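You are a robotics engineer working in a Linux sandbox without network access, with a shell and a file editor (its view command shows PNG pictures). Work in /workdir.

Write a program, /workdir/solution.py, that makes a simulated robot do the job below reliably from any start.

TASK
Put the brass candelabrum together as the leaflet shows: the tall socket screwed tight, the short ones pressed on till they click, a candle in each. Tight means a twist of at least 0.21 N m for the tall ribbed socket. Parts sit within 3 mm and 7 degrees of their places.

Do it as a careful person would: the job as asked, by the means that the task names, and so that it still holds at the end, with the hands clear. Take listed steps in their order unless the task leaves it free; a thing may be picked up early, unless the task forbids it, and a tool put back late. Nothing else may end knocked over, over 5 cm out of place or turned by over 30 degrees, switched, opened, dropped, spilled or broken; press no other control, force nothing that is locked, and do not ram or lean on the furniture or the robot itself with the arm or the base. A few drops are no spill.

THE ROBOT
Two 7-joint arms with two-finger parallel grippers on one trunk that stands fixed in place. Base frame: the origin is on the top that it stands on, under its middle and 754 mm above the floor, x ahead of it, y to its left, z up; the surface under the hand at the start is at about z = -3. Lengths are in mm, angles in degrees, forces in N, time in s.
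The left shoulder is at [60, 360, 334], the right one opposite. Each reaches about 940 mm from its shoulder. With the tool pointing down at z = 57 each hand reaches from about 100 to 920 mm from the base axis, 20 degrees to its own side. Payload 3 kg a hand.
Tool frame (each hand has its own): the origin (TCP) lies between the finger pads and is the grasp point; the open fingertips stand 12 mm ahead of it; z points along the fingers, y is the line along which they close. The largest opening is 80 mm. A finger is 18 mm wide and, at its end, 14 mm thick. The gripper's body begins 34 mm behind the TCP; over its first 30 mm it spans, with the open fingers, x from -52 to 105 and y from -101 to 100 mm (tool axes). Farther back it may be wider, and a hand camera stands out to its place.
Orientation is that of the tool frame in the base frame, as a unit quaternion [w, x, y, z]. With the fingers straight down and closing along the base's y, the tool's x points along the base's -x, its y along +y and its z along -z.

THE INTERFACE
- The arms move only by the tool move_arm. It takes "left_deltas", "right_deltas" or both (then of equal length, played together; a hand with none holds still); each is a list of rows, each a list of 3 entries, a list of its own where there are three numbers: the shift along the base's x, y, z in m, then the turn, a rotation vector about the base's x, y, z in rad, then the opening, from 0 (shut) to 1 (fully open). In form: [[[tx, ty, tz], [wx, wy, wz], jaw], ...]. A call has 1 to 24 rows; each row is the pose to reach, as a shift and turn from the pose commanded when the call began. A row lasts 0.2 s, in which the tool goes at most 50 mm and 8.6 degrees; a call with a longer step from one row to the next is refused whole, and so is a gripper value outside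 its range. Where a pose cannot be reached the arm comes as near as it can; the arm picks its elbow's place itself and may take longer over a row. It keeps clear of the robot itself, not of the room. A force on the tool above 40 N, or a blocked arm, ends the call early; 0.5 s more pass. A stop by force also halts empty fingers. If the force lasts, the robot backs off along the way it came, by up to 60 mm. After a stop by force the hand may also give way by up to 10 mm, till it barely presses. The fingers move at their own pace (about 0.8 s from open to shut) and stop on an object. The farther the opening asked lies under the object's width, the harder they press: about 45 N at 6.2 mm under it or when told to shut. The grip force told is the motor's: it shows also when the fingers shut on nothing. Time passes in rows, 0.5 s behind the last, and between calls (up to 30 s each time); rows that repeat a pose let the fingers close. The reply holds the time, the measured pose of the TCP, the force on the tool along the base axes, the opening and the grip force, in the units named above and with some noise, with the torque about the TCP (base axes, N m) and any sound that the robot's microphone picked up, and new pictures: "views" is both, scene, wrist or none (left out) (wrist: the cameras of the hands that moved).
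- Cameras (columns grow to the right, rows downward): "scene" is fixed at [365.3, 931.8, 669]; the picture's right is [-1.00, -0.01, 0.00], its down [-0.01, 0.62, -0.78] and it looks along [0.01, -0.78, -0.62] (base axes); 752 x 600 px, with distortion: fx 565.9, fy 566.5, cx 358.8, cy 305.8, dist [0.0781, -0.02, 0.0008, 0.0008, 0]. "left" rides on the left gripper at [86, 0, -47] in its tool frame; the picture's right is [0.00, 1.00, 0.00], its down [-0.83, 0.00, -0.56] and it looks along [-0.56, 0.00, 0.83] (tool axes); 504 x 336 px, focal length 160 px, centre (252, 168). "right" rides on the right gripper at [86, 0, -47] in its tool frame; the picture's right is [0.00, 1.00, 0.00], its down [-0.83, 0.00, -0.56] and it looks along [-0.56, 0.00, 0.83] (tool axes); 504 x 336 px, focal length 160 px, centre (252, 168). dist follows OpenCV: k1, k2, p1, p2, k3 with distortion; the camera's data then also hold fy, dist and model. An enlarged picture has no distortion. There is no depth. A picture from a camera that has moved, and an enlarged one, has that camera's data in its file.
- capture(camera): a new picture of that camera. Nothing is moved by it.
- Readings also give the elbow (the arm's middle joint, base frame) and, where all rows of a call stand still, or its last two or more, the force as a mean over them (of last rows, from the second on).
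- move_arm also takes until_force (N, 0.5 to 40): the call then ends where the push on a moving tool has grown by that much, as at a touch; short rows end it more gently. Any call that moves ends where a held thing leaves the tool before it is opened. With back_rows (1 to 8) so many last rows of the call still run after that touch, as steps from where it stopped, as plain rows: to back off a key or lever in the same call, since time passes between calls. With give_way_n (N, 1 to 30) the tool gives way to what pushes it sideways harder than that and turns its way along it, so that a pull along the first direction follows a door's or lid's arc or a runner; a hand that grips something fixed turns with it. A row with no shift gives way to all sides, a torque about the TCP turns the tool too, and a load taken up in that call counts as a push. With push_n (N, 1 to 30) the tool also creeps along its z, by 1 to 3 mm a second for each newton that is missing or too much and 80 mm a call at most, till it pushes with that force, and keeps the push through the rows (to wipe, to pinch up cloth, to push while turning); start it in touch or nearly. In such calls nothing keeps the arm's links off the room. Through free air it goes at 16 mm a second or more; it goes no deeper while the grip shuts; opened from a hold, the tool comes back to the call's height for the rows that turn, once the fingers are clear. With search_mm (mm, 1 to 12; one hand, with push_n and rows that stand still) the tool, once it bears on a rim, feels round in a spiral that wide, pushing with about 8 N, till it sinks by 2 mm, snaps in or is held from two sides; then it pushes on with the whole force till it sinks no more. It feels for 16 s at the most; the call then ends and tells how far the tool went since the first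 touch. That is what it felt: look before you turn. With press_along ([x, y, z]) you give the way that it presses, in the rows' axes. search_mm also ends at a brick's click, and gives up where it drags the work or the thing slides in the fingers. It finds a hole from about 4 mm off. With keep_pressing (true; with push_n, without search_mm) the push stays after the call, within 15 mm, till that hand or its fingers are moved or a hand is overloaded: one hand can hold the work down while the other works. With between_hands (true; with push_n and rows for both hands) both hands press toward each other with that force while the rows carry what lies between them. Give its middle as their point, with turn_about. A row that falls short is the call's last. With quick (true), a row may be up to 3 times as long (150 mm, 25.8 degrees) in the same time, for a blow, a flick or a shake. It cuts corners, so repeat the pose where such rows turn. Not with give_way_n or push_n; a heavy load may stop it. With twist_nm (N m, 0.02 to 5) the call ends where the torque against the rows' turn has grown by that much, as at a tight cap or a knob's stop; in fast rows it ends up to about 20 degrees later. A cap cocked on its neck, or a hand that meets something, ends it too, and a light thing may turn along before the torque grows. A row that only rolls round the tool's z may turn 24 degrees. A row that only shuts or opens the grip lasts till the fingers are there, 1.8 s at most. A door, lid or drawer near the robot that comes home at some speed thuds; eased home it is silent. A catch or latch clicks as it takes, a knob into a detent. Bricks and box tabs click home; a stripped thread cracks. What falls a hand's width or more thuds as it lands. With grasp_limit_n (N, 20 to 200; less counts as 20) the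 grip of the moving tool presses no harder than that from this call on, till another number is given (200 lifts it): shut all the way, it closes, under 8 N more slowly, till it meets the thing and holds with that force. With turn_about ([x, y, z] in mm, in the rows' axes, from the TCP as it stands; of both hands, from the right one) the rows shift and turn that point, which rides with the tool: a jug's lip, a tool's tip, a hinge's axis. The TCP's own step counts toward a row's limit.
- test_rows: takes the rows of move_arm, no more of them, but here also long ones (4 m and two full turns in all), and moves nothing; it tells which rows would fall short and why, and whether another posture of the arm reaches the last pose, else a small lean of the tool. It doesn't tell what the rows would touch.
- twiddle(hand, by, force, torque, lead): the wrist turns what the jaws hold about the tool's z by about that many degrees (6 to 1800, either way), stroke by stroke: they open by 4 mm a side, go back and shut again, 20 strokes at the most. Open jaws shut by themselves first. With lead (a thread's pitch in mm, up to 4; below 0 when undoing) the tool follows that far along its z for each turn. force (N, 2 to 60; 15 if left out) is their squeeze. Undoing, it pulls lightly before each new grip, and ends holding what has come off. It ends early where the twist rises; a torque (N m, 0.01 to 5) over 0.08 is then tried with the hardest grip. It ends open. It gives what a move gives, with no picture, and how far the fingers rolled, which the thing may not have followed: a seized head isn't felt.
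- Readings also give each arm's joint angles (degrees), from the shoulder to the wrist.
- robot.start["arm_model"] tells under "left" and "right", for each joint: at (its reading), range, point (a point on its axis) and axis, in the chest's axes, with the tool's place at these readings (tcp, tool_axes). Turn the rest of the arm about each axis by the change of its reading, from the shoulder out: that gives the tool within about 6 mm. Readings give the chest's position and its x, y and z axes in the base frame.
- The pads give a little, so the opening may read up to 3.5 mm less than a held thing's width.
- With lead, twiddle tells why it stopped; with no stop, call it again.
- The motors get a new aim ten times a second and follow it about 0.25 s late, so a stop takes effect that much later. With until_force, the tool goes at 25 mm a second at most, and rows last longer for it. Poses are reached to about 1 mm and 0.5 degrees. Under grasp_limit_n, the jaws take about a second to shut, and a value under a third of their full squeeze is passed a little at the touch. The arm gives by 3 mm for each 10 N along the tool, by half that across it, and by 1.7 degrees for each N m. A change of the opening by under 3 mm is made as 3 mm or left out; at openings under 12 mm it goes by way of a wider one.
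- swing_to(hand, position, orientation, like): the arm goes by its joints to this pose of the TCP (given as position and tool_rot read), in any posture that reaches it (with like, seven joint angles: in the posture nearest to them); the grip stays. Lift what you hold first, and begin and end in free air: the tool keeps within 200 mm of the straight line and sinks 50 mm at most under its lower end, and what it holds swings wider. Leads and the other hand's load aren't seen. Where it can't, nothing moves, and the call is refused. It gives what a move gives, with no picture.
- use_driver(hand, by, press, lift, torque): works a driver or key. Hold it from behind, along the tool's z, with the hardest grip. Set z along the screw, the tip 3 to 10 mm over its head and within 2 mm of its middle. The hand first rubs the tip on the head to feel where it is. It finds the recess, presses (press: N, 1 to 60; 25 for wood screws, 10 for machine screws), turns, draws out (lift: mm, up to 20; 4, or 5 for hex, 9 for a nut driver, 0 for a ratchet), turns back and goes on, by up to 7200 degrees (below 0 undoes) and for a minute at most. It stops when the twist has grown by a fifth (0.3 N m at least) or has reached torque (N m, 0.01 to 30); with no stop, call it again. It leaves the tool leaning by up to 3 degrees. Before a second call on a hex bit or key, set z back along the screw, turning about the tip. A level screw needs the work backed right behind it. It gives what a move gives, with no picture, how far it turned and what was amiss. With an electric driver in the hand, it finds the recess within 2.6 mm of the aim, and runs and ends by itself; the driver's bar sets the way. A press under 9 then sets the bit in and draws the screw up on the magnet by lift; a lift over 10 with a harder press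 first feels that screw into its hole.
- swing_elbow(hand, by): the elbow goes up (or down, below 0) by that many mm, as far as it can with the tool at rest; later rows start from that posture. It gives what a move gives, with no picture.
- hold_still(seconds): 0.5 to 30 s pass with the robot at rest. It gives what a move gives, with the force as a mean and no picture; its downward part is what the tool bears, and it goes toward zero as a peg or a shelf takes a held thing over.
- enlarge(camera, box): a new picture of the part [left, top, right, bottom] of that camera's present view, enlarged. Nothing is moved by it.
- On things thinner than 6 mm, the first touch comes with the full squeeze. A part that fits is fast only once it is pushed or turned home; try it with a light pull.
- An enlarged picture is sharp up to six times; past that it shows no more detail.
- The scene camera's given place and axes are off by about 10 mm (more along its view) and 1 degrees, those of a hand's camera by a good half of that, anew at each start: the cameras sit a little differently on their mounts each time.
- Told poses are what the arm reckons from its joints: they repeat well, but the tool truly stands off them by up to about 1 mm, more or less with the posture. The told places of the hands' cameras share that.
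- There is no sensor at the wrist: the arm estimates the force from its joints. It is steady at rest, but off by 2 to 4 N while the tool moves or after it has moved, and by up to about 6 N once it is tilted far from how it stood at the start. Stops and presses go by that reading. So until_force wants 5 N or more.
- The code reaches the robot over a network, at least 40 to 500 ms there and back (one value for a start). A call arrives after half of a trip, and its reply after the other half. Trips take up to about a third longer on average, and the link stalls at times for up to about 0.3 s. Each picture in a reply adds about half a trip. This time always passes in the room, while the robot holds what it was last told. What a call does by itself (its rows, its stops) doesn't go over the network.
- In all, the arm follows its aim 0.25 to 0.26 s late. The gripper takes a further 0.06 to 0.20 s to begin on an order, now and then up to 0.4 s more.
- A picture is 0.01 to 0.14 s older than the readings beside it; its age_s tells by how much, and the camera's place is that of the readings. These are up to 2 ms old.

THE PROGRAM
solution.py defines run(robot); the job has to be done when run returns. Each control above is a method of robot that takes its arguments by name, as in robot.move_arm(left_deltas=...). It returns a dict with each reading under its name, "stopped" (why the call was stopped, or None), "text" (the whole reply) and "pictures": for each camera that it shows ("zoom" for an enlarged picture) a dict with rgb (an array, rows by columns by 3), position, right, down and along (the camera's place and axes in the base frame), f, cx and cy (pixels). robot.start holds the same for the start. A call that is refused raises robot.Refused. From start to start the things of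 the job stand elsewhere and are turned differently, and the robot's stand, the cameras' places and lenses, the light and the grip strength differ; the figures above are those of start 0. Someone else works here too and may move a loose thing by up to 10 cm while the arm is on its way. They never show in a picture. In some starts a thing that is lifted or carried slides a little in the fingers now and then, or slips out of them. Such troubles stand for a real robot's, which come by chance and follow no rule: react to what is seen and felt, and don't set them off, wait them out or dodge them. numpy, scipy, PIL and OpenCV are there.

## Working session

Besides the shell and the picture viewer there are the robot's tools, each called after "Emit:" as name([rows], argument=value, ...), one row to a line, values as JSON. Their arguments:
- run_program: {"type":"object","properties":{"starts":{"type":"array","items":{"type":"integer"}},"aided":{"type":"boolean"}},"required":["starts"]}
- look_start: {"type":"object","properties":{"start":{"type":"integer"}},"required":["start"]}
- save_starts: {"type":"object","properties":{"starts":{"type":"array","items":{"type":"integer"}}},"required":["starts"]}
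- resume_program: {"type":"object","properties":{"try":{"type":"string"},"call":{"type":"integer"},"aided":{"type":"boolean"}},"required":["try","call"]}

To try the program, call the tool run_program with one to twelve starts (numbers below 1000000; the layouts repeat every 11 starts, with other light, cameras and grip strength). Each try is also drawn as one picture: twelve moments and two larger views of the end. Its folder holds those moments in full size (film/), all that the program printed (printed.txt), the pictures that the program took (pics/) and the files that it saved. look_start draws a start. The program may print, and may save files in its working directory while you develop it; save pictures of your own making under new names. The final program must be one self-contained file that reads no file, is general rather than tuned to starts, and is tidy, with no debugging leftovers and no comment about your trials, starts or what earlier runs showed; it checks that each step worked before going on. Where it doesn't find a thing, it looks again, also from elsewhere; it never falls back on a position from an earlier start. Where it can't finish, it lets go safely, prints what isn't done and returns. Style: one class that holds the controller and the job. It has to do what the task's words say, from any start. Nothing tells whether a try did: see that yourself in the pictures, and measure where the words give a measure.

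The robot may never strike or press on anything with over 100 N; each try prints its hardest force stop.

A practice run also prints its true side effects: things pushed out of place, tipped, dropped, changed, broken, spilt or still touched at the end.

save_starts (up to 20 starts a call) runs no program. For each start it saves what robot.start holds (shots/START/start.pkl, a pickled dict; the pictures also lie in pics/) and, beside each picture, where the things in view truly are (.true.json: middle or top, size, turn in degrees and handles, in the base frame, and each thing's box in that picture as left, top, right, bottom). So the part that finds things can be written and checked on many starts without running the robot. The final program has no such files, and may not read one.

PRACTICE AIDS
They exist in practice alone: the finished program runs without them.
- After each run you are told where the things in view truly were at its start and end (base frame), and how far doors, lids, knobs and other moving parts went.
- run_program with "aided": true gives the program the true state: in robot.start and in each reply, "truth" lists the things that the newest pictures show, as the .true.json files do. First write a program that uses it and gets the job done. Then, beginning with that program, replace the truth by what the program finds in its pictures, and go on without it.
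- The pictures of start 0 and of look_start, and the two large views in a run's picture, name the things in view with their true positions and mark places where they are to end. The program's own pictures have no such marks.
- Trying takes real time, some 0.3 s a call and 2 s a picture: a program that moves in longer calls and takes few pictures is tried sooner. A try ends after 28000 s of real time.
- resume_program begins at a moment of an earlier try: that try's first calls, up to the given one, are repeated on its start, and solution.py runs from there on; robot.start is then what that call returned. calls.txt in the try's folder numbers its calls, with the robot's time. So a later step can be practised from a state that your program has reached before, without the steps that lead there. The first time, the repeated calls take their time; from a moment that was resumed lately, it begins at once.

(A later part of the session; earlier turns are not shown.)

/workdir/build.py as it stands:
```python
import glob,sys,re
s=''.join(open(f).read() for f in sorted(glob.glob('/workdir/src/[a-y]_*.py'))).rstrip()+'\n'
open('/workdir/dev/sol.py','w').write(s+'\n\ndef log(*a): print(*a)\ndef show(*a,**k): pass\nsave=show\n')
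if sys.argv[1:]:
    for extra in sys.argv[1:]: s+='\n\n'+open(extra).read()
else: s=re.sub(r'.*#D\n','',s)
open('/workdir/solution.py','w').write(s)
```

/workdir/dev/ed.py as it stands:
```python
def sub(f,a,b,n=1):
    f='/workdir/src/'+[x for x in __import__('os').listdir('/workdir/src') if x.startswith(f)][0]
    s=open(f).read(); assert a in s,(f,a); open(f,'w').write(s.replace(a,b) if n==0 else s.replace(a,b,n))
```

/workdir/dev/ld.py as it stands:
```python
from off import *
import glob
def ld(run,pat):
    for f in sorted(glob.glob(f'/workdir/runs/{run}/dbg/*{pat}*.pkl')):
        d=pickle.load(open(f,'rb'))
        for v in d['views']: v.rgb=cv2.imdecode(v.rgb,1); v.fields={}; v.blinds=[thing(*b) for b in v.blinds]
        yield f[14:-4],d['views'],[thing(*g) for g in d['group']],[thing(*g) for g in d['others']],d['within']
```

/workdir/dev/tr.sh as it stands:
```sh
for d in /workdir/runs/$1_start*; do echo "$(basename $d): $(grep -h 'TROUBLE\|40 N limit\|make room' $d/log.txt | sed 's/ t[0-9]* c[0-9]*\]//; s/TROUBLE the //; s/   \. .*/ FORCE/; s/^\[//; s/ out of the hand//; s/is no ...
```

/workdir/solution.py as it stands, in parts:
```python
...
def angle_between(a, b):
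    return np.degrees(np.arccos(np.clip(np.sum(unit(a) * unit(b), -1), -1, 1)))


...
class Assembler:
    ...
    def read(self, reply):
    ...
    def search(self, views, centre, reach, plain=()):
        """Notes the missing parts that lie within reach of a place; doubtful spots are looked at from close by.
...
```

```bash
cd /workdir/dev && python3 - <<'E'
from ed import sub
sub('e_', "caught=False, fast=False)", "caught=False, fast=False, attempts=0)")
sub('k_', """        seen, sits = [], False
""", """        seen, sits, slant = [], False, min(1.5 + seat.attempts, 5) if "socket" in seat.kind else 6
""")
sub('k_', """angle_between(part.pose[:3, 2], Z) < (3.5 if "socket" in seat.kind else 6)""", """angle_between(part.pose[:3, 2], Z) < slant""")
sub('k_', """        seat.pose = seat.guide.pose @ seat.offset
""", """        seat.pose, seat.attempts = seat.guide.pose @ seat.offset, seat.attempts + 1
""")
E
cd /workdir && python3 build.py dev/dbg.py && python3 -c "import ast;ast.parse(open('solution.py').read())" && grep -h "check tall\|check short" runs/059*/log.txt | awk '{print}' | python3 -c "
import sys,re,numpy as np
for l in sys.stdin:
    m=re.search(r'check (\w+) socket (\S+) \[(.*)\]',l); v=np.array(m[3].split(),float); t=np.hypot(v[3],v[4])
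    if t>1.5: print(l.strip())
"; cp -r src src_v61
```

```text
[834 t1248 c185] check short socket 0.20 [ 1.8   3.69 -0.13  2.32 -1.43  0.01]
[843 t1256 c186] check short socket 0.17 [ 1.83  0.98  1.5   3.13  0.45 -0.  ]
[853 t1267 c186] check short socket 0.21 [-1.14  0.76 -1.3   1.67 -1.25 -0.01]
[1005 t1832 c194] check short socket 0.84 [ 0.26  0.07  1.82  3.02 -2.01 -0.01]
[1014 t1840 c194] check short socket 0.89 [ 0.7  -0.26  1.21  3.08 -2.35  0.  ]
[1023 t1850 c195] check short socket 0.87 [ 1.04  0.    1.14  3.09 -2.24 -0.02]
[910 t1405 c189] check short socket 0.90 [-1.1   0.03  2.97  1.13  6.69  0.06]
[919 t1412 c189] check short socket 0.90 [-0.79 -0.52  2.91  1.08  6.58 -0.04]
[928 t1421 c189] check short socket 0.85 [-0.83  0.46  3.2   1.17  6.58  0.02]
[1039 t1514 c194] check short socket 0.88 [ 0.27 -0.34  0.76  1.    4.65 -0.  ]
[1048 t1520 c195] check short socket 0.90 [ 0.37 -0.27  0.75  0.99  4.5  -0.01]
[1057 t1527 c195] check short socket 0.88 [-0.77  0.52  0.97  1.01  5.   -0.  ]
[1067 t1540 c195] check short socket 0.86 [-0.85 -0.08  1.07  0.96  4.79  0.01]
```

Emit:
run_program(starts=[59,66,67,68,69,70,71,72,73,74,75,76])

```text
start 59: the program ran to its end; ended at 2363 s after 1667 calls; force stops 0; side effects: none; picture: runs/061_start59/film.png
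truly, at the start (base frame, mm): candelabrum foot middle [239.0, 5.0, 83.0], turned -3.0 degrees; tall column middle [217.0, 455.0, 30.0], turned 132.0 degrees; brass ball middle [206.0, 398.0, 20.0], turned -90.0 degrees; curved arm middle [412.0, 300.0, 20.0], turned -90.0 degrees; curved arm middle [350.0, 299.0, 20.0], turned -90.0 degrees; drip pan middle [281.0, 324.0, 10.0], turned -90.0 degrees; short candle middle [434.0, -164.0, 55.0], turned -90.0 degrees; drip pan middle [280.0, 208.0, 10.0], turned 74.0 degrees; short candle middle [433.0, -216.0, 55.0], turned -90.0 degrees; drip pan middle [163.0, 331.0, 7.0], turned 140.0 degrees; short candle middle [433.0, -268.0, 55.0], turned -90.0 degrees; drip pan middle [209.0, 226.0, 10.0], turned 60.0 degrees; short candle middle [433.0, -320.0, 55.0], turned -90.0 degrees; short candle middle [433.0, -372.0, 55.0], turned -90.0 degrees; tall ribbed socket middle [372.0, -146.0, 22.0], turned 145.0 degrees; short socket middle [392.0, -214.0, 20.0], turned 62.0 degrees
truly, at the end (base frame, mm): candelabrum foot middle [239.0, 5.0, 83.0], turned -3.0 degrees; tall column middle [239.0, 5.0, 60.0], turned 88.0 degrees; brass ball middle [239.0, 6.0, 142.0], turned -3.0 degrees; curved arm middle [239.0, 6.0, 126.0], turned -93.0 degrees; curved arm middle [239.0, 5.0, 110.0], turned -3.0 degrees; drip pan middle [339.0, -1.0, 116.0], turned -33.0 degrees; short candle middle [139.0, 11.0, 180.0], turned -47.0 degrees; drip pan middle [239.0, 5.0, 162.0], turned 115.0 degrees; short candle middle [339.0, -1.0, 180.0], turned -93.0 degrees; drip pan middle [234.0, -94.0, 132.0], turned -102.0 degrees; short candle middle [233.0, -94.0, 196.0], turned -48.0 degrees; drip pan middle [140.0, 11.0, 116.0],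 turned 57.0 degrees; short candle middle [245.0, 106.0, 196.0], turned 11.0 degrees; drip pan middle [245.0, 105.0, 132.0], turned -122.0 degrees; short candle middle [240.0, 6.0, 242.0], turned 27.0 degrees; tall ribbed socket middle [239.0, 5.0, 188.0], turned 4.0 degrees
The tall socket is tight at 0.37 N m.

start 66: the program ran to its end; ended at 2015 s after 1151 calls; force stops 0; side effects: none; picture: runs/061_start66/film.png
truly, at the start (base frame, mm): candelabrum foot middle [377.0, 104.0, 83.0], turned -19.0 degrees; tall column middle [331.0, 477.0, 41.0], turned -99.0 degrees; brass ball middle [259.0, 553.0, 11.0], turned -135.0 degrees; curved arm middle [449.0, 358.0, 20.0], turned -99.0 degrees; curved arm middle [388.0, 367.0, 20.0], turned -99.0 degrees; drip pan middle [232.0, 289.0, 10.0], turned 140.0 degrees; short candle middle [381.0, -103.0, 56.0], turned -100.0 degrees; drip pan middle [323.0, 403.0, 10.0], turned -89.0 degrees; short candle middle [372.0, -154.0, 56.0], turned -100.0 degrees; drip pan middle [250.0, 378.0, 10.0], turned -99.0 degrees; short candle middle [363.0, -206.0, 56.0], turned -100.0 degrees; drip pan middle [306.0, 250.0, 10.0], turned -82.0 degrees; short candle middle [354.0, -257.0, 56.0], turned -100.0 degrees; drip pan middle [147.0, -272.0, 10.0], turned -179.0 degrees; short candle middle [345.0, -308.0, 56.0], turned -100.0 degrees; tall ribbed socket middle [316.0, -152.0, 22.0], turned -151.0 degrees
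truly, at the end (base frame, mm): candelabrum foot middle [377.0, 104.0, 83.0], turned -19.0 degrees; tall column middle [377.0, 104.0, 61.0], turned -162.0 degrees; brass ball middle [378.0, 103.0, 143.0], turned 102.0 degrees; curved arm middle [378.0, 104.0, 126.0], turned -108.0 degrees; curved arm middle [377.0, 104.0, 110.0], turned 161.0 degrees; drip pan middle [283.0, 136.0, 116.0], turned 61.0 degrees; short candle middle [283.0, 136.0, 181.0], turned -109.0 degrees; drip pan middle [473.0, 71.0, 116.0], turned -63.0 degrees; short candle middle [472.0, 71.0, 181.0], turned -79.0 degrees; drip pan middle [377.0, 104.0, 162.0], turned -100.0 degrees; short candle middle [409.0, 199.0, 197.0], turned -109.0 degrees; drip pan middle [409.0, 198.0, 132.0], turned -49.0 degrees; short candle middle [377.0, 104.0, 242.0], turned -63.0 degrees; tall ribbed socket middle [377.0, 104.0, 188.0], turned -8.0 degrees; short socket middle [409.0, 199.0, 151.0], turned 1.0 degrees; short socket middle [472.0, 71.0, 135.0], turned 16.0 degrees
The tall socket is tight at 0.47 N m.

start 67: the program ran to its end; ended at 2737 s after 1964 calls; force stops 0; side effects: branch cup1 on the floor; picture: runs/061_start67/film.png
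truly, at the start (base frame, mm): candelabrum foot middle [217.0, 102.0, 79.0], turned -35.0 degrees; tall column middle [321.0, 506.0, 37.0], turned -99.0 degrees; brass ball middle [221.0, 529.0, 17.0], turned -105.0 degrees; curved arm middle [439.0, 387.0, 16.0], turned -99.0 degrees; curved arm middle [378.0, 396.0, 16.0], turned -99.0 degrees; drip pan middle [315.0, 432.0, 6.0], turned -99.0 degrees; short candle middle [371.0, -75.0, 52.0], turned -98.0 degrees; drip pan middle [303.0, 358.0, 6.0], turned -99.0 degrees; short candle middle [364.0, -126.0, 52.0], turned -98.0 degrees; drip pan middle [199.0, 437.0, 4.0], turned -33.0 degrees; short candle middle [357.0, -178.0, 52.0], turned -98.0 degrees; drip pan middle [202.0, 342.0, 6.0], turned 159.0 degrees; short candle middle [350.0, -229.0, 52.0], turned -98.0 degrees; drip pan middle [175.0, -181.0, 6.0], turned -61.0 degrees; short candle middle [343.0, -281.0, 52.0], turned -98.0 degrees; tall ribbed socket middle [424.0, -234.0, 8.0], turned -1.0 degrees
truly, at the end (base frame, mm): candelabrum foot middle [218.0, 102.0, 79.0], turned -35.0 degrees; tall column middle [217.0, 102.0, 57.0], turned -178.0 degrees; brass ball middle [218.0, 102.0, 139.0], turned 133.0 degrees; curved arm middle [218.0, 102.0, 122.0], turned 56.0 degrees; curved arm middle [218.0, 102.0, 106.0], turned -34.0 degrees; drip pan middle [134.0, 158.0, 112.0], turned 45.0 degrees; short candle middle [373.0, -75.0, 52.0], turned -98.0 degrees; drip pan middle [217.0, 102.0, 158.0], turned -43.0 degrees; short candle middle [366.0, -126.0, 52.0], turned -98.0 degrees; drip pan middle [162.0, 18.0, 128.0], turned 58.0 degrees; short candle middle [359.0, -178.0, 52.0], turned -98.0 degrees; drip pan middle [273.0, 185.0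, 128.0], turned -152.0 degrees; short candle middle [420.0, 285.0, 52.0], turned -45.0 degrees; drip pan middle [301.0, 47.0, 112.0], turned -66.0 degrees; tall ribbed socket middle [218.0, 102.0, 184.0], turned 29.0 degrees; short socket middle [135.0, 158.0, 131.0], turned -114.0 degrees
The tall socket is tight at 0.49 N m.
Not finished: no short socket is in sight. Not in place: 1 x short socket, 5 x candle.

start 68: the program ran to its end; ended at 2365 s after 1638 calls; force stops 0; side effects: none; picture: runs/061_start68/film.png
truly, at the start (base frame, mm): candelabrum foot middle [234.0, 92.0, 81.0], turned 156.0 degrees; tall column middle [320.0, 476.0, 38.0], turned -95.0 degrees; brass ball middle [226.0, 554.0, 11.0], turned 176.0 degrees; curved arm middle [446.0, 365.0, 18.0], turned -95.0 degrees; curved arm middle [384.0, 370.0, 18.0], turned -95.0 degrees; drip pan middle [213.0, 322.0, 8.0], turned -122.0 degrees; short candle middle [401.0, -99.0, 53.0], turned -95.0 degrees; drip pan middle [312.0, 326.0, 8.0], turned -95.0 degrees; short candle middle [397.0, -151.0, 53.0], turned -95.0 degrees; drip pan middle [240.0, 463.0, 8.0], turned 169.0 degrees; short candle middle [392.0, -203.0, 53.0], turned -95.0 degrees; drip pan middle [286.0, 237.0, 5.0], turned -147.0 degrees; short candle middle [388.0, -254.0, 53.0], turned -95.0 degrees; drip pan middle [201.0, -150.0, 8.0], turned 73.0 degrees; short candle middle [383.0, -306.0, 53.0], turned -95.0 degrees; tall ribbed socket middle [337.0, -113.0, 20.0], turned -173.0 degrees
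truly, at the end (base frame, mm): candelabrum foot middle [274.0, 53.0, 81.0], turned 157.0 degrees; tall column middle [274.0, 53.0, 58.0], turned 103.0 degrees; brass ball middle [274.0, 53.0, 140.0], turned -168.0 degrees; curved arm middle [274.0, 53.0, 124.0], turned 68.0 degrees; curved arm middle [274.0, 54.0, 108.0], turned -23.0 degrees; drip pan middle [367.0, 14.0, 114.0], turned -40.0 degrees; short candle middle [401.0, -99.0, 53.0], turned -95.0 degrees; short candle middle [397.0, -151.0, 53.0], turned -95.0 degrees; drip pan middle [237.0, -39.0, 130.0], turned 69.0 degrees; short candle middle [392.0, -203.0, 53.0], turned -95.0 degrees; drip pan middle [274.0, 53.0, 159.0], turned -137.0 degrees; short candle middle [388.0, -254.0, 53.0], turned -95.0 degrees; drip pan middle [350.0, -53.0, 4.0], turned 178.0 degrees; short candle middle [383.0, -306.0, 53.0], turned -95.0 degrees; tall ribbed socket middle [274.0, 53.0, 186.0], turned -50.0 degrees; short socket middle [284.0, -146.0, 18.0], turned -42.0 degrees
The tall socket is tight at 0.51 N m.
Not finished: no pan is in sight. Not in place: 1 x pan, 4 x short socket, 5 x candle.

start 69: the program ran to its end; ended at 1853 s after 1132 calls; force stops 0; side effects: none; picture: runs/061_start69/film.png
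truly, at the start (base frame, mm): candelabrum foot middle [296.0, 114.0, 78.0], turned -159.0 degrees; tall column middle [262.0, 520.0, 36.0], turned 156.0 degrees; brass ball middle [151.0, 545.0, 6.0], turned -168.0 degrees; curved arm middle [419.0, 389.0, 16.0], turned -91.0 degrees; curved arm middle [357.0, 390.0, 16.0], turned -91.0 degrees; drip pan middle [290.0, 416.0, 5.0], turned -91.0 degrees; short candle middle [409.0, -77.0, 51.0], turned -91.0 degrees; drip pan middle [289.0, 341.0, 5.0], turned -91.0 degrees; short candle middle [409.0, -128.0, 51.0], turned -91.0 degrees; drip pan middle [209.0, 406.0, 5.0], turned -90.0 degrees; short candle middle [408.0, -180.0, 51.0], turned -91.0 degrees; drip pan middle [270.0, 259.0, 5.0], turned -5.0 degrees; short candle middle [407.0, -232.0, 51.0], turned -91.0 degrees; drip pan middle [185.0, -103.0, 5.0], turned 39.0 degrees; short candle middle [407.0, -284.0, 51.0], turned -91.0 degrees; tall ribbed socket middle [345.0, -65.0, 17.0], turned 104.0 degrees
truly, at the end (base frame, mm): candelabrum foot middle [297.0, 114.0, 78.0], turned -159.0 degrees; tall column middle [296.0, 114.0, 56.0], turned 41.0 degrees; brass ball middle [296.0, 115.0, 138.0], turned 124.0 degrees; curved arm middle [297.0, 114.0, 122.0], turned -69.0 degrees; curved arm middle [297.0, 115.0, 106.0], turned -156.0 degrees; drip pan middle [333.0, 21.0, 127.0], turned -70.0 degrees; short candle middle [205.0, 74.0, 176.0], turned -82.0 degrees; drip pan middle [388.0, 155.0, 111.0], turned -21.0 degrees; short candle middle [388.0, 155.0, 176.0], turned -82.0 degrees; drip pan middle [261.0, 208.0, 127.0], turned -9.0 degrees; short candle middle [333.0, 21.0, 192.0], turned -114.0 degrees; drip pan middle [296.0, 115.0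, 157.0], turned 16.0 degrees; short candle middle [261.0, 207.0, 192.0], turned -54.0 degrees; drip pan middle [205.0, 74.0, 111.0], turned 4.0 degrees; short candle middle [297.0, 115.0, 238.0], turned 132.0 degrees; tall ribbed socket middle [297.0, 114.0, 184.0], turned -61.0 degrees
The tall socket is tight at 0.43 N m.

start 70: the program ran to its end; ended at 2153 s after 1168 calls; force stops 0; side effects: none; picture: runs/061_start70/film.png
truly, at the start (base frame, mm): candelabrum foot middle [238.0, 105.0, 86.0], turned -3.0 degrees; tall column middle [217.0, 555.0, 33.0], turned 132.0 degrees; brass ball middle [205.0, 498.0, 23.0], turned -90.0 degrees; curved arm middle [411.0, 399.0, 23.0], turned -90.0 degrees; curved arm middle [349.0, 399.0, 23.0], turned -90.0 degrees; drip pan middle [281.0, 423.0, 13.0], turned -90.0 degrees; short candle middle [433.0, -64.0, 58.0], turned -90.0 degrees; drip pan middle [280.0, 307.0, 13.0], turned 74.0 degrees; short candle middle [433.0, -116.0, 58.0], turned -90.0 degrees; drip pan middle [162.0, 430.0, 10.0], turned 140.0 degrees; short candle middle [433.0, -168.0, 58.0], turned -90.0 degrees; drip pan middle [208.0, 326.0, 13.0], turned 60.0 degrees; short candle middle [432.0, -220.0, 58.0], turned -90.0 degrees; drip pan middle [127.0, -172.0, 3.0], turned -15.0 degrees; short candle middle [432.0, -272.0, 58.0], turned -90.0 degrees; tall ribbed socket middle [372.0, -46.0, 25.0], turned 145.0 degrees
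truly, at the end (base frame, mm): candelabrum foot middle [238.0, 105.0, 86.0], turned -3.0 degrees; tall column middle [238.0, 106.0, 63.0], turned 84.0 degrees; brass ball middle [238.0, 105.0, 145.0], turned 177.0 degrees; curved arm middle [238.0, 105.0, 113.0], turned -3.0 degrees; curved arm middle [238.0, 106.0, 129.0], turned -94.0 degrees; drip pan middle [139.0, 112.0, 119.0], turned -78.0 degrees; short candle middle [139.0, 111.0, 183.0], turned -3.0 degrees; drip pan middle [237.0, 105.0, 165.0], turned 101.0 degrees; short candle middle [338.0, 100.0, 183.0], turned -93.0 degrees; drip pan middle [244.0, 205.0, 135.0], turned 153.0 degrees; short candle middle [232.0, 6.0, 199.0], turned -138.0 degrees; drip pan middle [232.0, 6.0, 135.0], turned -93.0 degrees; short candle middle [244.0, 205.0, 199.0], turned -49.0 degrees; drip pan middle [338.0, 100.0, 119.0], turned -63.0 degrees; short candle middle [239.0, 105.0, 245.0], turned -48.0 degrees; tall ribbed socket middle [238.0, 105.0, 191.0], turned 9.0 degrees
The tall socket is tight at 0.33 N m.

start 71: the program ran to its end; ended at 1677 s after 1165 calls; force stops 0; side effects: none; picture: runs/061_start71/film.png
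truly, at the start (base frame, mm): candelabrum foot middle [365.0, 78.0, 78.0], turned 157.0 degrees; tall column middle [240.0, 575.0, 26.0], turned 125.0 degrees; brass ball middle [328.0, 565.0, 8.0], turned -15.0 degrees; curved arm middle [477.0, 358.0, 15.0], turned -102.0 degrees; curved arm middle [398.0, 305.0, 15.0], turned 80.0 degrees; drip pan middle [428.0, 506.0, 5.0], turned -110.0 degrees; short candle middle [374.0, -86.0, 51.0], turned -102.0 degrees; drip pan middle [339.0, 337.0, 5.0], turned -102.0 degrees; short candle middle [363.0, -137.0, 51.0], turned -102.0 degrees; drip pan middle [269.0, 441.0, 5.0], turned 44.0 degrees; short candle middle [352.0, -188.0, 51.0], turned -102.0 degrees; drip pan middle [263.0, 359.0, 5.0], turned 39.0 degrees; short candle middle [342.0, -238.0, 51.0], turned -102.0 degrees; drip pan middle [95.0, -85.0, -5.0], turned 19.0 degrees; short candle middle [331.0, -289.0, 51.0], turned -102.0 degrees; tall ribbed socket middle [248.0, -84.0, 17.0], turned 166.0 degrees
truly, at the end (base frame, mm): candelabrum foot middle [365.0, 78.0, 78.0], turned 157.0 degrees; tall column middle [365.0, 78.0, 56.0], turned 72.0 degrees; brass ball middle [366.0, 78.0, 138.0], turned -105.0 degrees; curved arm middle [366.0, 78.0, 121.0], turned -113.0 degrees; curved arm middle [365.0, 78.0, 105.0], turned -23.0 degrees; drip pan middle [458.0, 39.0, 111.0], turned 137.0 degrees; short candle middle [273.0, 117.0, 176.0], turned -97.0 degrees; drip pan middle [365.0, 78.0, 157.0], turned -171.0 degrees; short candle middle [365.0, 78.0, 237.0], turned -68.0 degrees; drip pan middle [404.0, 170.0, 127.0], turned 36.0 degrees; short candle middle [457.0, 39.0, 176.0], turned -98.0 degrees; drip pan middle [327.0, -13.0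, 127.0], turned 107.0 degrees; short candle middle [326.0, -14.0, 192.0], turned -23.0 degrees; drip pan middle [273.0, 118.0, 111.0], turned -19.0 degrees; short candle middle [404.0, 171.0, 192.0], turned -38.0 degrees; tall ribbed socket middle [365.0, 78.0, 183.0], turned -31.0 degrees
The tall socket is tight at 0.42 N m.

start 72: the program ran to its end; ended at 2414 s after 1739 calls; force stops 0; side effects: none; picture: runs/061_start72/film.png
truly, at the start (base frame, mm): candelabrum foot middle [230.0, 119.0, 82.0], turned -118.0 degrees; tall column middle [125.0, 484.0, 29.0], turned 107.0 degrees; brass ball middle [261.0, 482.0, 19.0], turned -38.0 degrees; curved arm middle [397.0, 391.0, 19.0], turned -89.0 degrees; curved arm middle [335.0, 391.0, 19.0], turned -89.0 degrees; drip pan middle [267.0, 415.0, 9.0], turned -89.0 degrees; short candle middle [397.0, -75.0, 54.0], turned -89.0 degrees; drip pan middle [268.0, 340.0, 9.0], turned -89.0 degrees; short candle middle [398.0, -127.0, 54.0], turned -89.0 degrees; drip pan middle [197.0, 379.0, 9.0], turned -89.0 degrees; short candle middle [398.0, -179.0, 54.0], turned -89.0 degrees; drip pan middle [174.0, 292.0, 9.0], turned -154.0 degrees; short candle middle [399.0, -231.0, 54.0], turned -89.0 degrees; drip pan middle [207.0, -91.0, 9.0], turned -89.0 degrees; short candle middle [400.0, -283.0, 54.0], turned -89.0 degrees; tall ribbed socket middle [268.0, -110.0, 21.0], turned 121.0 degrees
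truly, at the end (base frame, mm): candelabrum foot middle [230.0, 119.0, 82.0], turned -118.0 degrees; tall column middle [231.0, 119.0, 59.0], turned 19.0 degrees; brass ball middle [230.0, 120.0, 141.0], turned -142.0 degrees; curved arm middle [230.0, 119.0, 125.0], turned -118.0 degrees; curved arm middle [230.0, 119.0, 109.0], turned -28.0 degrees; drip pan middle [277.0, 207.0, 131.0], turned -42.0 degrees; short candle middle [397.0, -75.0, 54.0], turned -89.0 degrees; drip pan middle [230.0, 119.0, 161.0], turned -43.0 degrees; short candle middle [398.0, -127.0, 54.0], turned -89.0 degrees; drip pan middle [183.0, 31.0, 131.0], turned 107.0 degrees; short candle middle [398.0, -179.0, 54.0], turned -89.0 degrees; drip pan middle [318.0, 73.0, 115.0], turned -2.0 degrees; short candle middle [399.0, -231.0, 54.0], turned -89.0 degrees; drip pan middle [141.0, 166.0, 115.0], turned -147.0 degrees; short candle middle [400.0, -283.0, 54.0], turned -89.0 degrees; tall ribbed socket middle [230.0, 119.0, 187.0], turned -4.0 degrees
The tall socket is tight at 0.26 N m.
Not finished: no short socket is in sight. Not in place: 1 x short socket, 5 x candle.

start 73: the program ran to its end; ended at 2370 s after 1558 calls; force stops 0; side effects: none; picture: runs/061_start73/film.png
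truly, at the start (base frame, mm): candelabrum foot middle [250.0, 138.0, 82.0], turned 114.0 degrees; tall column middle [206.0, 523.0, 40.0], turned -27.0 degrees; brass ball middle [124.0, 507.0, 12.0], turned 19.0 degrees; curved arm middle [380.0, 407.0, 20.0], turned -91.0 degrees; curved arm middle [314.0, 365.0, 20.0], turned -97.0 degrees; drip pan middle [250.0, 433.0, 9.0], turned -91.0 degrees; short candle middle [371.0, -59.0, 55.0], turned -91.0 degrees; drip pan middle [224.0, 364.0, 9.0], turned 86.0 degrees; short candle middle [370.0, -111.0, 55.0], turned -91.0 degrees; drip pan middle [158.0, 426.0, 9.0], turned -176.0 degrees; short candle middle [370.0, -163.0, 55.0], turned -91.0 degrees; drip pan middle [169.0, 296.0, 9.0], turned 149.0 degrees; short candle middle [369.0, -215.0, 55.0], turned -91.0 degrees; short candle middle [369.0, -267.0, 55.0], turned -91.0 degrees; tall ribbed socket middle [317.0, -82.0, 21.0], turned -106.0 degrees; short socket middle [275.0, -153.0, 25.0], turned -91.0 degrees
truly, at the end (base frame, mm): candelabrum foot middle [247.0, 136.0, 82.0], turned 105.0 degrees; tall column middle [247.0, 135.0, 60.0], turned -133.0 degrees; brass ball middle [247.0, 136.0, 142.0], turned 95.0 degrees; curved arm middle [247.0, 136.0, 126.0], turned -75.0 degrees; curved arm middle [247.0, 136.0, 110.0], turned -166.0 degrees; drip pan middle [344.0, 160.0, 115.0], turned -152.0 degrees; short candle middle [150.0, 111.0, 180.0], turned -16.0 degrees; drip pan middle [151.0, 112.0, 115.0], turned -33.0 degrees; short candle middle [344.0, 160.0, 180.0], turned -106.0 degrees; drip pan middle [272.0, 38.0, 131.0], turned 107.0 degrees; short candle middle [222.0, 233.0, 196.0], turned -106.0 degrees; drip pan middle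 [222.0, 233.0, 131.0], turned 180.0 degrees; short candle middle [273.0, 39.0, 196.0], turned -1.0 degrees; drip pan middle [248.0, 136.0, 161.0], turned 3.0 degrees; short candle middle [247.0, 136.0, 242.0], turned -71.0 degrees; tall ribbed socket middle [247.0, 136.0, 188.0], turned -42.0 degrees
The tall socket is tight at 0.25 N m.

start 74: the program ran to its end; ended at 2723 s after 1899 calls; force stops 0; side effects: none; picture: runs/061_start74/film.png
truly, at the start (base frame, mm): candelabrum foot middle [263.0, 109.0, 79.0], turned -109.0 degrees; tall column middle [262.0, 530.0, 36.0], turned 55.0 degrees; curved arm middle [422.0, 411.0, 16.0], turned -96.0 degrees; curved arm middle [360.0, 417.0, 16.0], turned -96.0 degrees; drip pan middle [295.0, 449.0, 6.0], turned -96.0 degrees; short candle middle [371.0, -52.0, 51.0], turned -96.0 degrees; drip pan middle [288.0, 374.0, 6.0], turned -96.0 degrees; short candle middle [366.0, -104.0, 51.0], turned -96.0 degrees; short candle middle [360.0, -156.0, 51.0], turned -96.0 degrees; drip pan middle [226.0, 291.0, 4.0], turned -50.0 degrees; short candle middle [355.0, -207.0, 51.0], turned -96.0 degrees; drip pan middle [73.0, -168.0, -4.0], turned 120.0 degrees; short candle middle [350.0, -259.0, 51.0], turned -96.0 degrees; tall ribbed socket middle [253.0, -68.0, 18.0], turned 89.0 degrees; short socket middle [310.0, -72.0, 16.0], turned -148.0 degrees; short socket middle [309.0, -223.0, 16.0], turned -71.0 degrees
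truly, at the end (base frame, mm): candelabrum foot middle [263.0, 109.0, 79.0], turned -109.0 degrees; tall column middle [262.0, 109.0, 56.0], turned -22.0 degrees; brass ball middle [263.0, 110.0, 138.0], turned -132.0 degrees; curved arm middle [263.0, 110.0, 106.0], turned 161.0 degrees; curved arm middle [263.0, 109.0, 122.0], turned -109.0 degrees; drip pan middle [230.0, 15.0, 128.0], turned -174.0 degrees; short candle middle [168.0, 143.0, 176.0], turned -49.0 degrees; drip pan middle [169.0, 143.0, 112.0], turned 140.0 degrees; short candle middle [295.0, 204.0, 192.0], turned -19.0 degrees; drip pan middle [295.0, 204.0, 128.0], turned -15.0 degrees; short candle middle [230.0, 15.0, 192.0], turned -34.0 degrees; drip pan middle [263.0, 109.0, 158.0], turned -146.0 degrees; short candle middle [357.0, 77.0, 176.0], turned -94.0 degrees; drip pan middle [358.0, 77.0, 112.0], turned 46.0 degrees; short candle middle [263.0, 109.0, 238.0], turned -19.0 degrees; tall ribbed socket middle [263.0, 109.0, 184.0], turned -77.0 degrees
The tall socket is tight at 0.49 N m.

start 75: the program ran to its end; ended at 2841 s after 1759 calls; force stops 0; side effects: none; picture: runs/061_start75/film.png
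truly, at the start (base frame, mm): candelabrum foot middle [379.0, 153.0, 84.0], turned 178.0 degrees; tall column middle [311.0, 516.0, 42.0], turned -103.0 degrees; brass ball middle [188.0, 529.0, 16.0], turned 119.0 degrees; curved arm middle [435.0, 418.0, 21.0], turned -95.0 degrees; curved arm middle [373.0, 424.0, 21.0], turned -95.0 degrees; drip pan middle [314.0, 444.0, 11.0], turned -160.0 degrees; short candle middle [386.0, -46.0, 57.0], turned -95.0 degrees; drip pan middle [315.0, 371.0, 11.0], turned 78.0 degrees; short candle middle [381.0, -97.0, 57.0], turned -95.0 degrees; drip pan middle [219.0, 443.0, 11.0], turned 26.0 degrees; short candle middle [377.0, -149.0, 57.0], turned -95.0 degrees; drip pan middle [236.0, 333.0, 11.0], turned 142.0 degrees; short candle middle [372.0, -201.0, 57.0], turned -95.0 degrees; drip pan middle [254.0, -139.0, 11.0], turned -123.0 degrees; short candle middle [367.0, -253.0, 57.0], turned -95.0 degrees; tall ribbed socket middle [266.0, -9.0, 23.0], turned -154.0 degrees
truly, at the end (base frame, mm): candelabrum foot middle [379.0, 153.0, 84.0], turned 178.0 degrees; tall column middle [380.0, 153.0, 62.0], turned -87.0 degrees; brass ball middle [379.0, 154.0, 144.0], turned 45.0 degrees; curved arm middle [379.0, 153.0, 111.0], turned 177.0 degrees; curved arm middle [379.0, 153.0, 127.0], turned -93.0 degrees; drip pan middle [375.0, 52.0, 133.0], turned -149.0 degrees; short candle middle [279.0, 158.0, 182.0], turned -78.0 degrees; drip pan middle [379.0, 152.0, 163.0], turned 115.0 degrees; short candle middle [479.0, 147.0, 182.0], turned -64.0 degrees; drip pan middle [384.0, 252.0, 133.0], turned 158.0 degrees; short candle middle [384.0, 252.0, 198.0], turned -78.0 degrees; drip pan middle [280.0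, 158.0, 117.0], turned -26.0 degrees; short candle middle [374.0, 53.0, 198.0], turned -11.0 degrees; drip pan middle [478.0, 147.0, 117.0], turned -51.0 degrees; short candle middle [379.0, 153.0, 243.0], turned -108.0 degrees; tall ribbed socket middle [379.0, 153.0, 189.0], turned 10.0 degrees
The tall socket is tight at 0.51 N m.

start 76: the program ran to its end; ended at 2233 s after 1213 calls; force stops 0; side effects: none; picture: runs/061_start76/film.png
truly, at the start (base frame, mm): candelabrum foot middle [261.0, 118.0, 81.0], turned 51.0 degrees; tall column middle [250.0, 626.0, 10.0], turned -28.0 degrees; brass ball middle [265.0, 515.0, 18.0], turned -104.0 degrees; curved arm middle [440.0, 369.0, 18.0], turned -104.0 degrees; curved arm middle [380.0, 384.0, 18.0], turned -104.0 degrees; drip pan middle [320.0, 424.0, 8.0], turned -104.0 degrees; short candle middle [323.0, -82.0, 53.0], turned -104.0 degrees; drip pan middle [309.0, 337.0, 8.0], turned -171.0 degrees; short candle middle [310.0, -133.0, 53.0], turned -104.0 degrees; drip pan middle [243.0, 451.0, 8.0], turned 39.0 degrees; short candle middle [298.0, -183.0, 53.0], turned -104.0 degrees; drip pan middle [193.0, 362.0, 8.0], turned 15.0 degrees; short candle middle [285.0, -234.0, 53.0], turned -104.0 degrees; short candle middle [273.0, -284.0, 53.0], turned -104.0 degrees; tall ribbed socket middle [272.0, -86.0, 20.0], turned -85.0 degrees; short socket middle [173.0, -250.0, 18.0], turned 7.0 degrees
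truly, at the end (base frame, mm): candelabrum foot middle [261.0, 118.0, 81.0], turned 51.0 degrees; tall column middle [262.0, 118.0, 58.0], turned 125.0 degrees; brass ball middle [261.0, 118.0, 140.0], turned 144.0 degrees; curved arm middle [261.0, 118.0, 108.0], turned -38.0 degrees; curved arm middle [261.0, 118.0, 124.0], turned -128.0 degrees; drip pan middle [182.0, 179.0, 114.0], turned -83.0 degrees; short candle middle [183.0, 179.0, 178.0], turned -68.0 degrees; drip pan middle [261.0, 118.0, 160.0], turned -176.0 degrees; short candle middle [323.0, 198.0, 194.0], turned -38.0 degrees; drip pan middle [200.0, 39.0, 130.0], turned -104.0 degrees; short candle middle [200.0, 40.0, 194.0], turned -39.0 degrees; drip pan middle [323.0, 197.0, 130.0], turned 22.0 degrees; short candle middle [340.0, 57.0, 178.0], turned -38.0 degrees; drip pan middle [340.0, 57.0, 114.0], turned -93.0 degrees; short candle middle [261.0, 119.0, 240.0], turned -142.0 degrees; tall ribbed socket middle [261.0, 118.0, 186.0], turned -42.0 degrees
The tall socket is tight at 0.26 N m.
```

```bash
cd /workdir && sh dev/tr.sh 061; cat dev/lg.py; cat dev/st.py
```

```text
061_start59: 87 column slipped;178 make room pan [163.13 330.75   7.38] inf;220 make room pan [ 128.18 -272.12   -0.38] inf;873 TROUBLE there is no way to bring the short socket to its place;961 short socket slipped;1042 short socket slipped; end [1667 t2363 c410] 
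061_start66: 295 TROUBLE stopped in row 3 (left hand): the held thing left the tool; the commanded pose is now the measured one;535 pan gone; end [1151 t2015 c229] 
061_start67: 288 arm does not go onto its seat;702 TROUBLE there is no way to bring the pan to its place;874 pan gone;958 pan gone;1111 short socket slipped; end [1964 t2737 c539] 
061_start68: 93 foot gone;291 ball slipped;544 pan slipped;647 pan slipped;778 TROUBLE no pan can be grasped;839 TROUBLE no pan can be grasped;913 TROUBLE no pan can be grasped;974 TROUBLE no pan can be grasped; end [1638 t2365 c569] 
061_start69:  end [1132 t1852 c264] 
061_start70: 120 make room pan [161.62 430.59   9.14] inf;385 TROUBLE there is no way to bring the pan to its place; end [1168 t2152 c248] 
061_start71: 818 short socket gone; end [1165 t1677 c259] 
061_start72: 182 make room pan [174.   291.26   8.85] inf;205 make room pan [196.48 378.55   6.84] inf;614 short socket gone;708 short socket gone; end [1739 t2414 c468] 
061_start73: 117 make room pan [157.49 425.63   9.72] inf;240 ball slipped;364 pan slipped;611 place for the pan gone;714 hand met something on its way;1113 short socket gone; end [1558 t2370 c319] 
061_start74: 138 make room pan [226.13 289.73   4.94] inf;674 short socket gone;821 short socket gone;1539 short socket gone; end [1899 t2723 c477] 
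061_start75: 183 column slipped;394 pan slipped;735 pan slipped;815 pan gone;930 short socket gone;1070 short socket gone;1529 candle slipped; end [1759 t2841 c376] 
061_start76: 838 short socket gone; end [1213 t2233 c291] 
import sys,re
r,a,b=sys.argv[1],int(sys.argv[2]),int(sys.argv[3]); mv=len(sys.argv)>4
for l in open(f'/workdir/runs/{r}/log.txt'):
    m=re.match(r'\[(\d+) t\d+ c\d+\] (.*)',l)
    if m and a<=int(m[1])<=b and (mv or not m[2].startswith('  .')):
        t=m[2].replace('  . move_ar ','.').replace('stopped in ','').replace("'stopped': ",'').replace(" hand out of reach, approached as far as the arm can",' SHORT').replace("'",'').replace(', ',' ')
        if mv and sys.argv[4]!='t': t=re.sub(r' T \[.*?\]','',t)
        print(m[1],re.sub(' +',' ',t)[:260])
from ld import *
import re
class Dry:
    class Refused(Exception): pass
    def test_rows(s,**k): return {'text':''}
def state(run,n):
    d=pickle.load(open(f'/workdir/runs/{run}/state/{n:04d}.pkl','rb'))
    a=Assembler.__new__(Assembler); vars(a).update(d); a.robot=Dry()
    for i in a.things(): i.form=SHAPES[i.kind]
    a.rack = next(i for i in a.fixtures if i.kind == 'rack')
    for arm in a.arms: vars(arm).setdefault('trail', [])
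    return a
def moves(run):
    out={}
    for l in open(f'/workdir/runs/{run}/log.txt'):
        m=re.match(r'\[(\d+) .*?\]   \. \S+ (\w) \d+ (\{.*?\} )? ?(\[[^\]]*\]) F .* o (\S+) \S+ \[([^\]]*)\]',l)
        if m: out[int(m[1])]=(m[2],np.array(eval(m[4])),float(m[5]),np.array(m[6].split(),float))
    return out
def posed(a,mv):
    arm=a.arms[mv[0]=='r']; p=kinematics(arm.model,mv[3][None])[2][0]; p[:3,3]=mv[1]; return arm,p
def put(a,mv):
    arm,p=posed(a,mv); arm.pose=p; arm.joints=mv[3]; arm.opening=arm.jaw=mv[2]; return arm
import json
from PIL import Image
def pics(run):
    r='/workdir/runs/'+run
    e=[int(l.split()[0]) for l in open(r+'/calls.txt') if l.split()[-1]=='enlarge']
    F=sorted(glob.glob(r+'/pics/*zoom.png'),key=lambda f:int(os.path.basename(f).split('_')[0]))
    return dict(zip(e[len(e)-len(F):],F))
def getview(a,run,n,pano=False,off=0):
    P=pics(run); M=moves(run); arm=put(a,M[max(k for k in M if k<n+off)])
    rd=lambda k: np.array(Image.open(P[k]).convert('RGB'))
    d=json.load(open(P[n][:-4]+'.json')); d['rgb']=np.vstack([np.hstack([rd(n+3*j+i) for i in range(3)]) for j in range(2)]) if pano else rd(n)
    return a.view(arm,d)
def draw(view,items,col=(255,0,255)):
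    im=np.clip(view.rgb*1.2,0,255).astype(np.uint8)
    for item in items:
        p=visible_edges(item,view,(),3)[0]; u,v,ok=project(view,p)
        for x,y in zip(u[ok],v[ok]): cv2.circle(im,(int(x),int(y)),1,col,-1)
    return im
```

```bash
cd /workdir && python3 dev/lg.py 061_start72 0 1800 | grep -v "identify\|^[0-9]* rack\|off \[\|end \[\|aim\|grip \[\|bring" | cut -c1-170 | head -130
```

```text
0 {OPENBLAS_NUM_THREADS: 1 OMP_NUM_THREADS: 1}
61 coarse mount [-4.26 6.3 -6.5 ]
61 coarse mount [ 2.84 -4.46 15.36]
61 coarse [(0.6868260796252941 array([291.82 389.66 -6.83]) 0.7624487368797018) (0.7393595402278602 array([ 299.23 -179.61 -6.29]) 0.6626386530796832) (0.4653279488621432
71 doubt [203. -90. 12.44] 0.83
71 accepted
80 doubt [ 95. -219. 2.44] 0.83
89 accepted
101 doubt [191. 381. 12.1] 0.82
101 accepted
112 doubt [ 326. -150. 12.44] 0.78
112 accepted
121 doubt [ 266. -174. 12.44] 0.77
121 accepted
132 doubt [263. 417. 12.1] 0.75
132 accepted
145 square [61.74 63.73 61.65 62.11]
145 ===== column
145 plan column left 12.2 [125.89 485.33 64.78] z [-0.56 -0.56 -0.62] x [-0.44 -0.44 0.79] lean 52 to [230.48 118.71 24.35] [0. 0. 1.]
151 refit [1.22 0.45 0.11 0.1 0.03 0. ]
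182 check column 0.72 [-0.15 0.06 -0.74 -0.03 -0.08 0. ]
182 make room pan [174. 291.26 8.85] inf
182 plan pan right 19.3 [176.36 287.21 22.35] z [-0.25 0.43 -0.87] x [ 0.44 -0.75 -0.49] lean 35 to [ 194.3 -180.67 4.79] [0. 0. 1.]
191 refit [-0.68 2.06 -1. 0.01 -0.01 0. ]
203 down [-0.35 -0.35 -1.53 -0.29 0.02 -0.21]
205 make room pan [196.48 378.55 6.84] inf
205 plan pan left 26.2 [196.05 377.78 20.74] z [-0.38 -0.67 -0.64] x [-0.32 -0.55 0.77] lean 45 to [ 216.53 -285.42 4.73] [0. 0. 1.]
214 refit [ 1.13 0.2 1.24 0.01 -0.03 0. ]
226 down [ 0.16 0.29 -0.7 -0.23 0.03 0.02]
228 ===== arm
228 plan arm right 11.8 [334.66 390.4 19.49] z [-0. 0. -1.] x [ 0.44 -0.9 -0. ] lean 0 to [230.48 118.71 129.35] [0. 0. 1.]
237 refit [ 0.06 0.78 -0.61 0. 0. 0. ]
267 check arm 0.63 [-0.66 0.59 -1.2 -0.33 0.13 0.27]
267 ===== arm
267 plan arm right 9.6 [396.09 390.43 19.66] z [ 0.11 0.24 -0.97] x [-0.39 -0.88 -0.26] lean 15 to [230.48 118.71 130.35] [0. 0. 1.]
272 refit [ 0.64 1.03 -0.69 -0.01 0.02 -0.2 ]
302 check arm 0.51 [-0.4 1.03 -1.26 -0.29 -0.81 0.29]
302 ===== ball
302 plan ball left 9.2 [261.97 482.29 21.86] z [-0.5 -0.29 -0.82] x [-0.71 -0.41 0.57] lean 35 to [230.48 118.71 126.35] [0. 0. 1.]
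310 refit [ 0.89 0.21 -0.07 -0.02 -0.01 0. ]
338 check ball 0.78 [-0.44 0.66 0.07 -0.13 -0.07 0. ]
338 ===== pan
338 plan pan right 6.9 [268.21 339.59 20.12] z [-0.26 -0. -0.97] x [-0.97 0. 0.26] lean 15 to [230.48 118.71 156.35] [0. 0. 1.]
347 refit [ 0.55 0.7 -1.64 -0.01 -0.02 -0. ]
375 check pan 0.66 [-0.63 1.72 -2.1 0.88 -0.86 -0. ]
375 ===== tall socket
375 plan tall socket right 10.9 [258.98 -94.94 23.2 ] z [ 0.27 -0.42 -0.87] x [ 0.46 -0.73 0.5 ] lean 60 to [230.48 118.71 159.35] [0. 0. 1.]
380 refit [ 1.94 1.13 -0.75 0. -0. 0.11]
401 plan tall socket right 1.8 [228.66 118.99 210.64] z [ 0.01 -0. -1. ] x [ 0.97 -0.23 0.01] lean 0 to [230.48 118.71 159.35] [0. 0. 1.]
406 refit [ 1.21 0.21 0.12 -0.03 0.54 -0. ]
422 twists [0.01 0.3 0.33 0.3 0.18 0.33 0.32] 0.02
424 check tall socket 0.74 [-1. 0.75 -1.23 -0.02 0.04 0. ]
446 pegs [-0.88 -0.03 -0.87 -0. 0. 0.27]
446 pegs [-1.06 -0.02 -0.71 -0. 0. 0.1 ]
446 ===== pan
446 plan pan right 10.9 [207.14 -90.77 19.58] z [-0.13 -0.22 -0.97] x [-0.48 -0.84 0.26] lean 15 to [142.03 165.34 110.35] [0. 0. 1.]
454 refit [ 0.65 0.87 0.45 -0.05 0.05 -0. ]
482 check pan 0.69 [-1.38 0.9 -1. 0.15 0.13 0. ]
482 ===== pan
482 plan pan left 6.4 [ 194.3 -180.67 20.49] z [-0. 0. -1.] x [-0. 1. -0.] lean 0 to [318.94 72.07 110.35] [0. 0. 1.]
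495 refit [-0.22 0.57 -0.36 0.02 0. 0. ]
523 check pan 0.72 [-0.87 0.44 -0.5 -0.17 -0.11 0. ]
523 ===== pan
523 plan pan left 8.2 [ 216.73 -284.67 20.33] z [-0.07 -0.25 -0.97] x [ 0.25 0.93 -0.26] lean 15 to [183.59 30.39 126.35] [0. 0. 1.]
528 refit [-0.79 0.33 0.06 -0.02 0.03 -0. ]
556 check pan 0.69 [-0.72 0.19 -0.29 -0.02 0.03 -0. ]
556 ===== pan
556 plan pan right 10.3 [267.68 413.45 19.53] z [-0.37 0.21 -0.91] x [-0.78 0.45 0.42] lean 25 to [277.38 207.03 126.35] [0. 0. 1.]
565 refit [-0.08 1.31 0.42 0.04 -0.03 -0. ]
593 check pan 0.71 [-0.78 0.58 -1.2 0.11 -0.11 -0. ]
593 ===== short socket
606 check pan 0.86 [-1.58 0.4 -0.46 0.07 -0.03 0. ]
606 plan short socket right 19.6 [ 262.7 -152.17 20.78] z [ 0.08 -0.49 -0.87] x [-0.13 0.86 -0.5 ] lean 60 to [398. 307.15 3.9 ] [0. 0. 1.]
614 TROUBLE the short socket is not where it was
614 ===== trouble
641 ===== short socket
655 check pan 0.78 [-1.38 0.03 0.21 -0.4 -0.36 0. ]
655 plan short socket left 17.0 [ 279.08 -248.68 21.7 ] z [ 0.01 -0.5 -0.87] x [-0.02 0.87 -0.5 ] lean 60 to [398. 307.15 3.9 ] [0. 0. 1.]
661 refit [-0.43 -0.68 0.57 0.05 0. 0.66]
673 down [ 0.23 0.14 0.45 -0.07 -0.04 -0. ]
675 plan short socket right 2.6 [398. 307.15 36.9 ] z [-0. 0. -1.] x [ 0.5 -0.87 -0. ] lean 0 to [142.03 165.34 113.35] [0. 0. 1.]
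684 refit [-0.08 0.49 -0.25 0.02 0.06 -0. ]
705 plan short socket right 2.1 [141.07 166.76 170.09] z [-0. 0. -1.] x [ 0.26 -0.97 -0. ] lean 0 to [141.05 166.82 118.09] [ 0. -0. 1.]
708 TROUBLE the short socket is not where it was
708 ===== trouble
738 foot 0.37 [-0.67 -0.05 -0.57]
747 check short socket 0.20 [-0.55 0.58 12.03 0.67 -0.82 0. ]
757 check short socket 0.25 [-0.6 -1.02 14.88 0.9 2.02 0. ]
766 check short socket 0.35 [-0.03 8.87 11.12 9.54 -1.77 0.01]
800 doubt [99.8 12.7 2.44] 0.52
810 doubt [45.8 54.7 2.44] 0.48
819 doubt [ 21.8 213.7 2.1] 0.46
872 gone short socket [ 99.69 -213.22 9.27]
882 doubt [ 95. -225. 2.44] 0.61
892 accepted
904 doubt [443. 429. 2.1] 0.48
913 doubt [482. 462. 2.1] 0.46
913 ===== short socket
922 check pan 0.82 [-1.41 -0.16 -0.75 -0.14 0.51 -0.03]
922 plan short socket left 27.3 [ 100.77 -212.95 15.39] z [-0.45 -0.22 -0.87] x [-0.78 -0.38 0.5 ] lean 180 to [381.28 510.28 18.96] [ 0.71 -0.71 0. ]
927 refit [-0.41 -0.51 1.16 0.07 0.04 0.24]
938 down [-0.09 0.15 0.69 -0.06 0.32 0.11]
940 plan short socket left 12.9 [403.99 487.56 21.08] z [-0.5 0.5 -0.71] x [-0.5 0.5 0.71] lean 45 to [142.03 165.34 113.35] [0. 0. 1.]
945 refit [0.66 0.13 0.41 0.03 0.03 0.55]
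967 plan short socket right 7.6 [142.06 165.78 173.28] z [-0. 0. -1.] x [ 0.5 -0.87 -0. ] lean 0 to [142.19 165.73 121.28] [-0. 0. 1.]
976 refit [-1.16 0.15 -1.39 0.5 0.04 0. ]
992 check short socket 0.76 [-0.91 0.91 -1.06 0.01 0.08 0. ]
992 ===== short socket
1001 check pan 0.67 [-0.84 1.45 -0.54 -0.19 -0.06 0. ]
1001 plan short socket right 26.1 [ 331.26 -142.85 26.06] z [ 0.42 -0.27 -0.87] x [ 0.73 -0.47 0.5 ] lean 180 to [ 173.82 -138.68 19.79] [ 1. -0. 0.]
1006 refit [-0.29 0.27 -0.6 -0.01 0.01 0.24]
1016 down [ 0.35 0.29 -1.02 0.04 -0.18 -0.14]
1018 plan short socket left 9.9 [ 205.94 -138.68 21.91] z [-0.71 -0. -0.71] x [-0.71 0. 0.71] lean 45 to [318.94 72.07 113.35] [0. 0. 1.]
1027 refit [ 0.67 0.1 -0.05 0. -0. -0.17]
1049 plan short socket left 3.7 [318.11 72.92 170.58] z [-0. 0. -1.] x [ 0.97 -0.26 -0. ] lean 0 to [318.12 72.86 118.58] [-0. 0. 1.]
1054 refit [ 0.04 -0.07 0.71 -0.08 -0.36 0. ]
1070 check short socket 0.82 [-0.74 0.61 -0.22 0.11 0.56 0. ]
1070 ===== short socket
1080 check pan 0.78 [-1.45 0.27 -0.5 0.11 0.26 -0. ]
1080 plan short socket left 27.1 [ 346.19 -273.81 22.37] z [ 0.24 -0.1 -0.97] x [-0.89 0.38 -0.26] lean 105 to [ 200.92 -145.29 19.72] [ 0.71 -0.71 0. ]
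1086 refit [ 0.17 -0.28 -0.72 -0.02 -0.04 0.27]
1097 down [ 0.05 0.22 -0.55 0.02 -0.27 -0.01]
1099 plan short socket left 10.7 [ 223.63 -168. 21.84] z [-0.5 0.5 -0.71] x [-0.5 0.5 0.71] lean 45 to [183.59 30.39 129.35] [0. 0. 1.]
1104 refit [-0.29 0.13 0.17 0.03 0.03 -0.08]
1126 plan short socket left 5.1 [182.64 31.22 186.58] z [-0. -0. -1.] x [ 0.97 0.26 -0. ] lean 0 to [182.69 31.14 134.58] [-0. 0. 1.]
1131 refit [-0.45 0.04 0.11 -0. 0.05 -0. ]
1147 check short socket 0.83 [-1.23 0.4 -0.31 0. 0.11 -0. ]
1147 ===== short socket
1157 check pan 0.79 [-1.19 -0.44 -0.05 -0.15 -0.06 -0. ]
1221 doubt [152. 225. 2.1] 0.46
```

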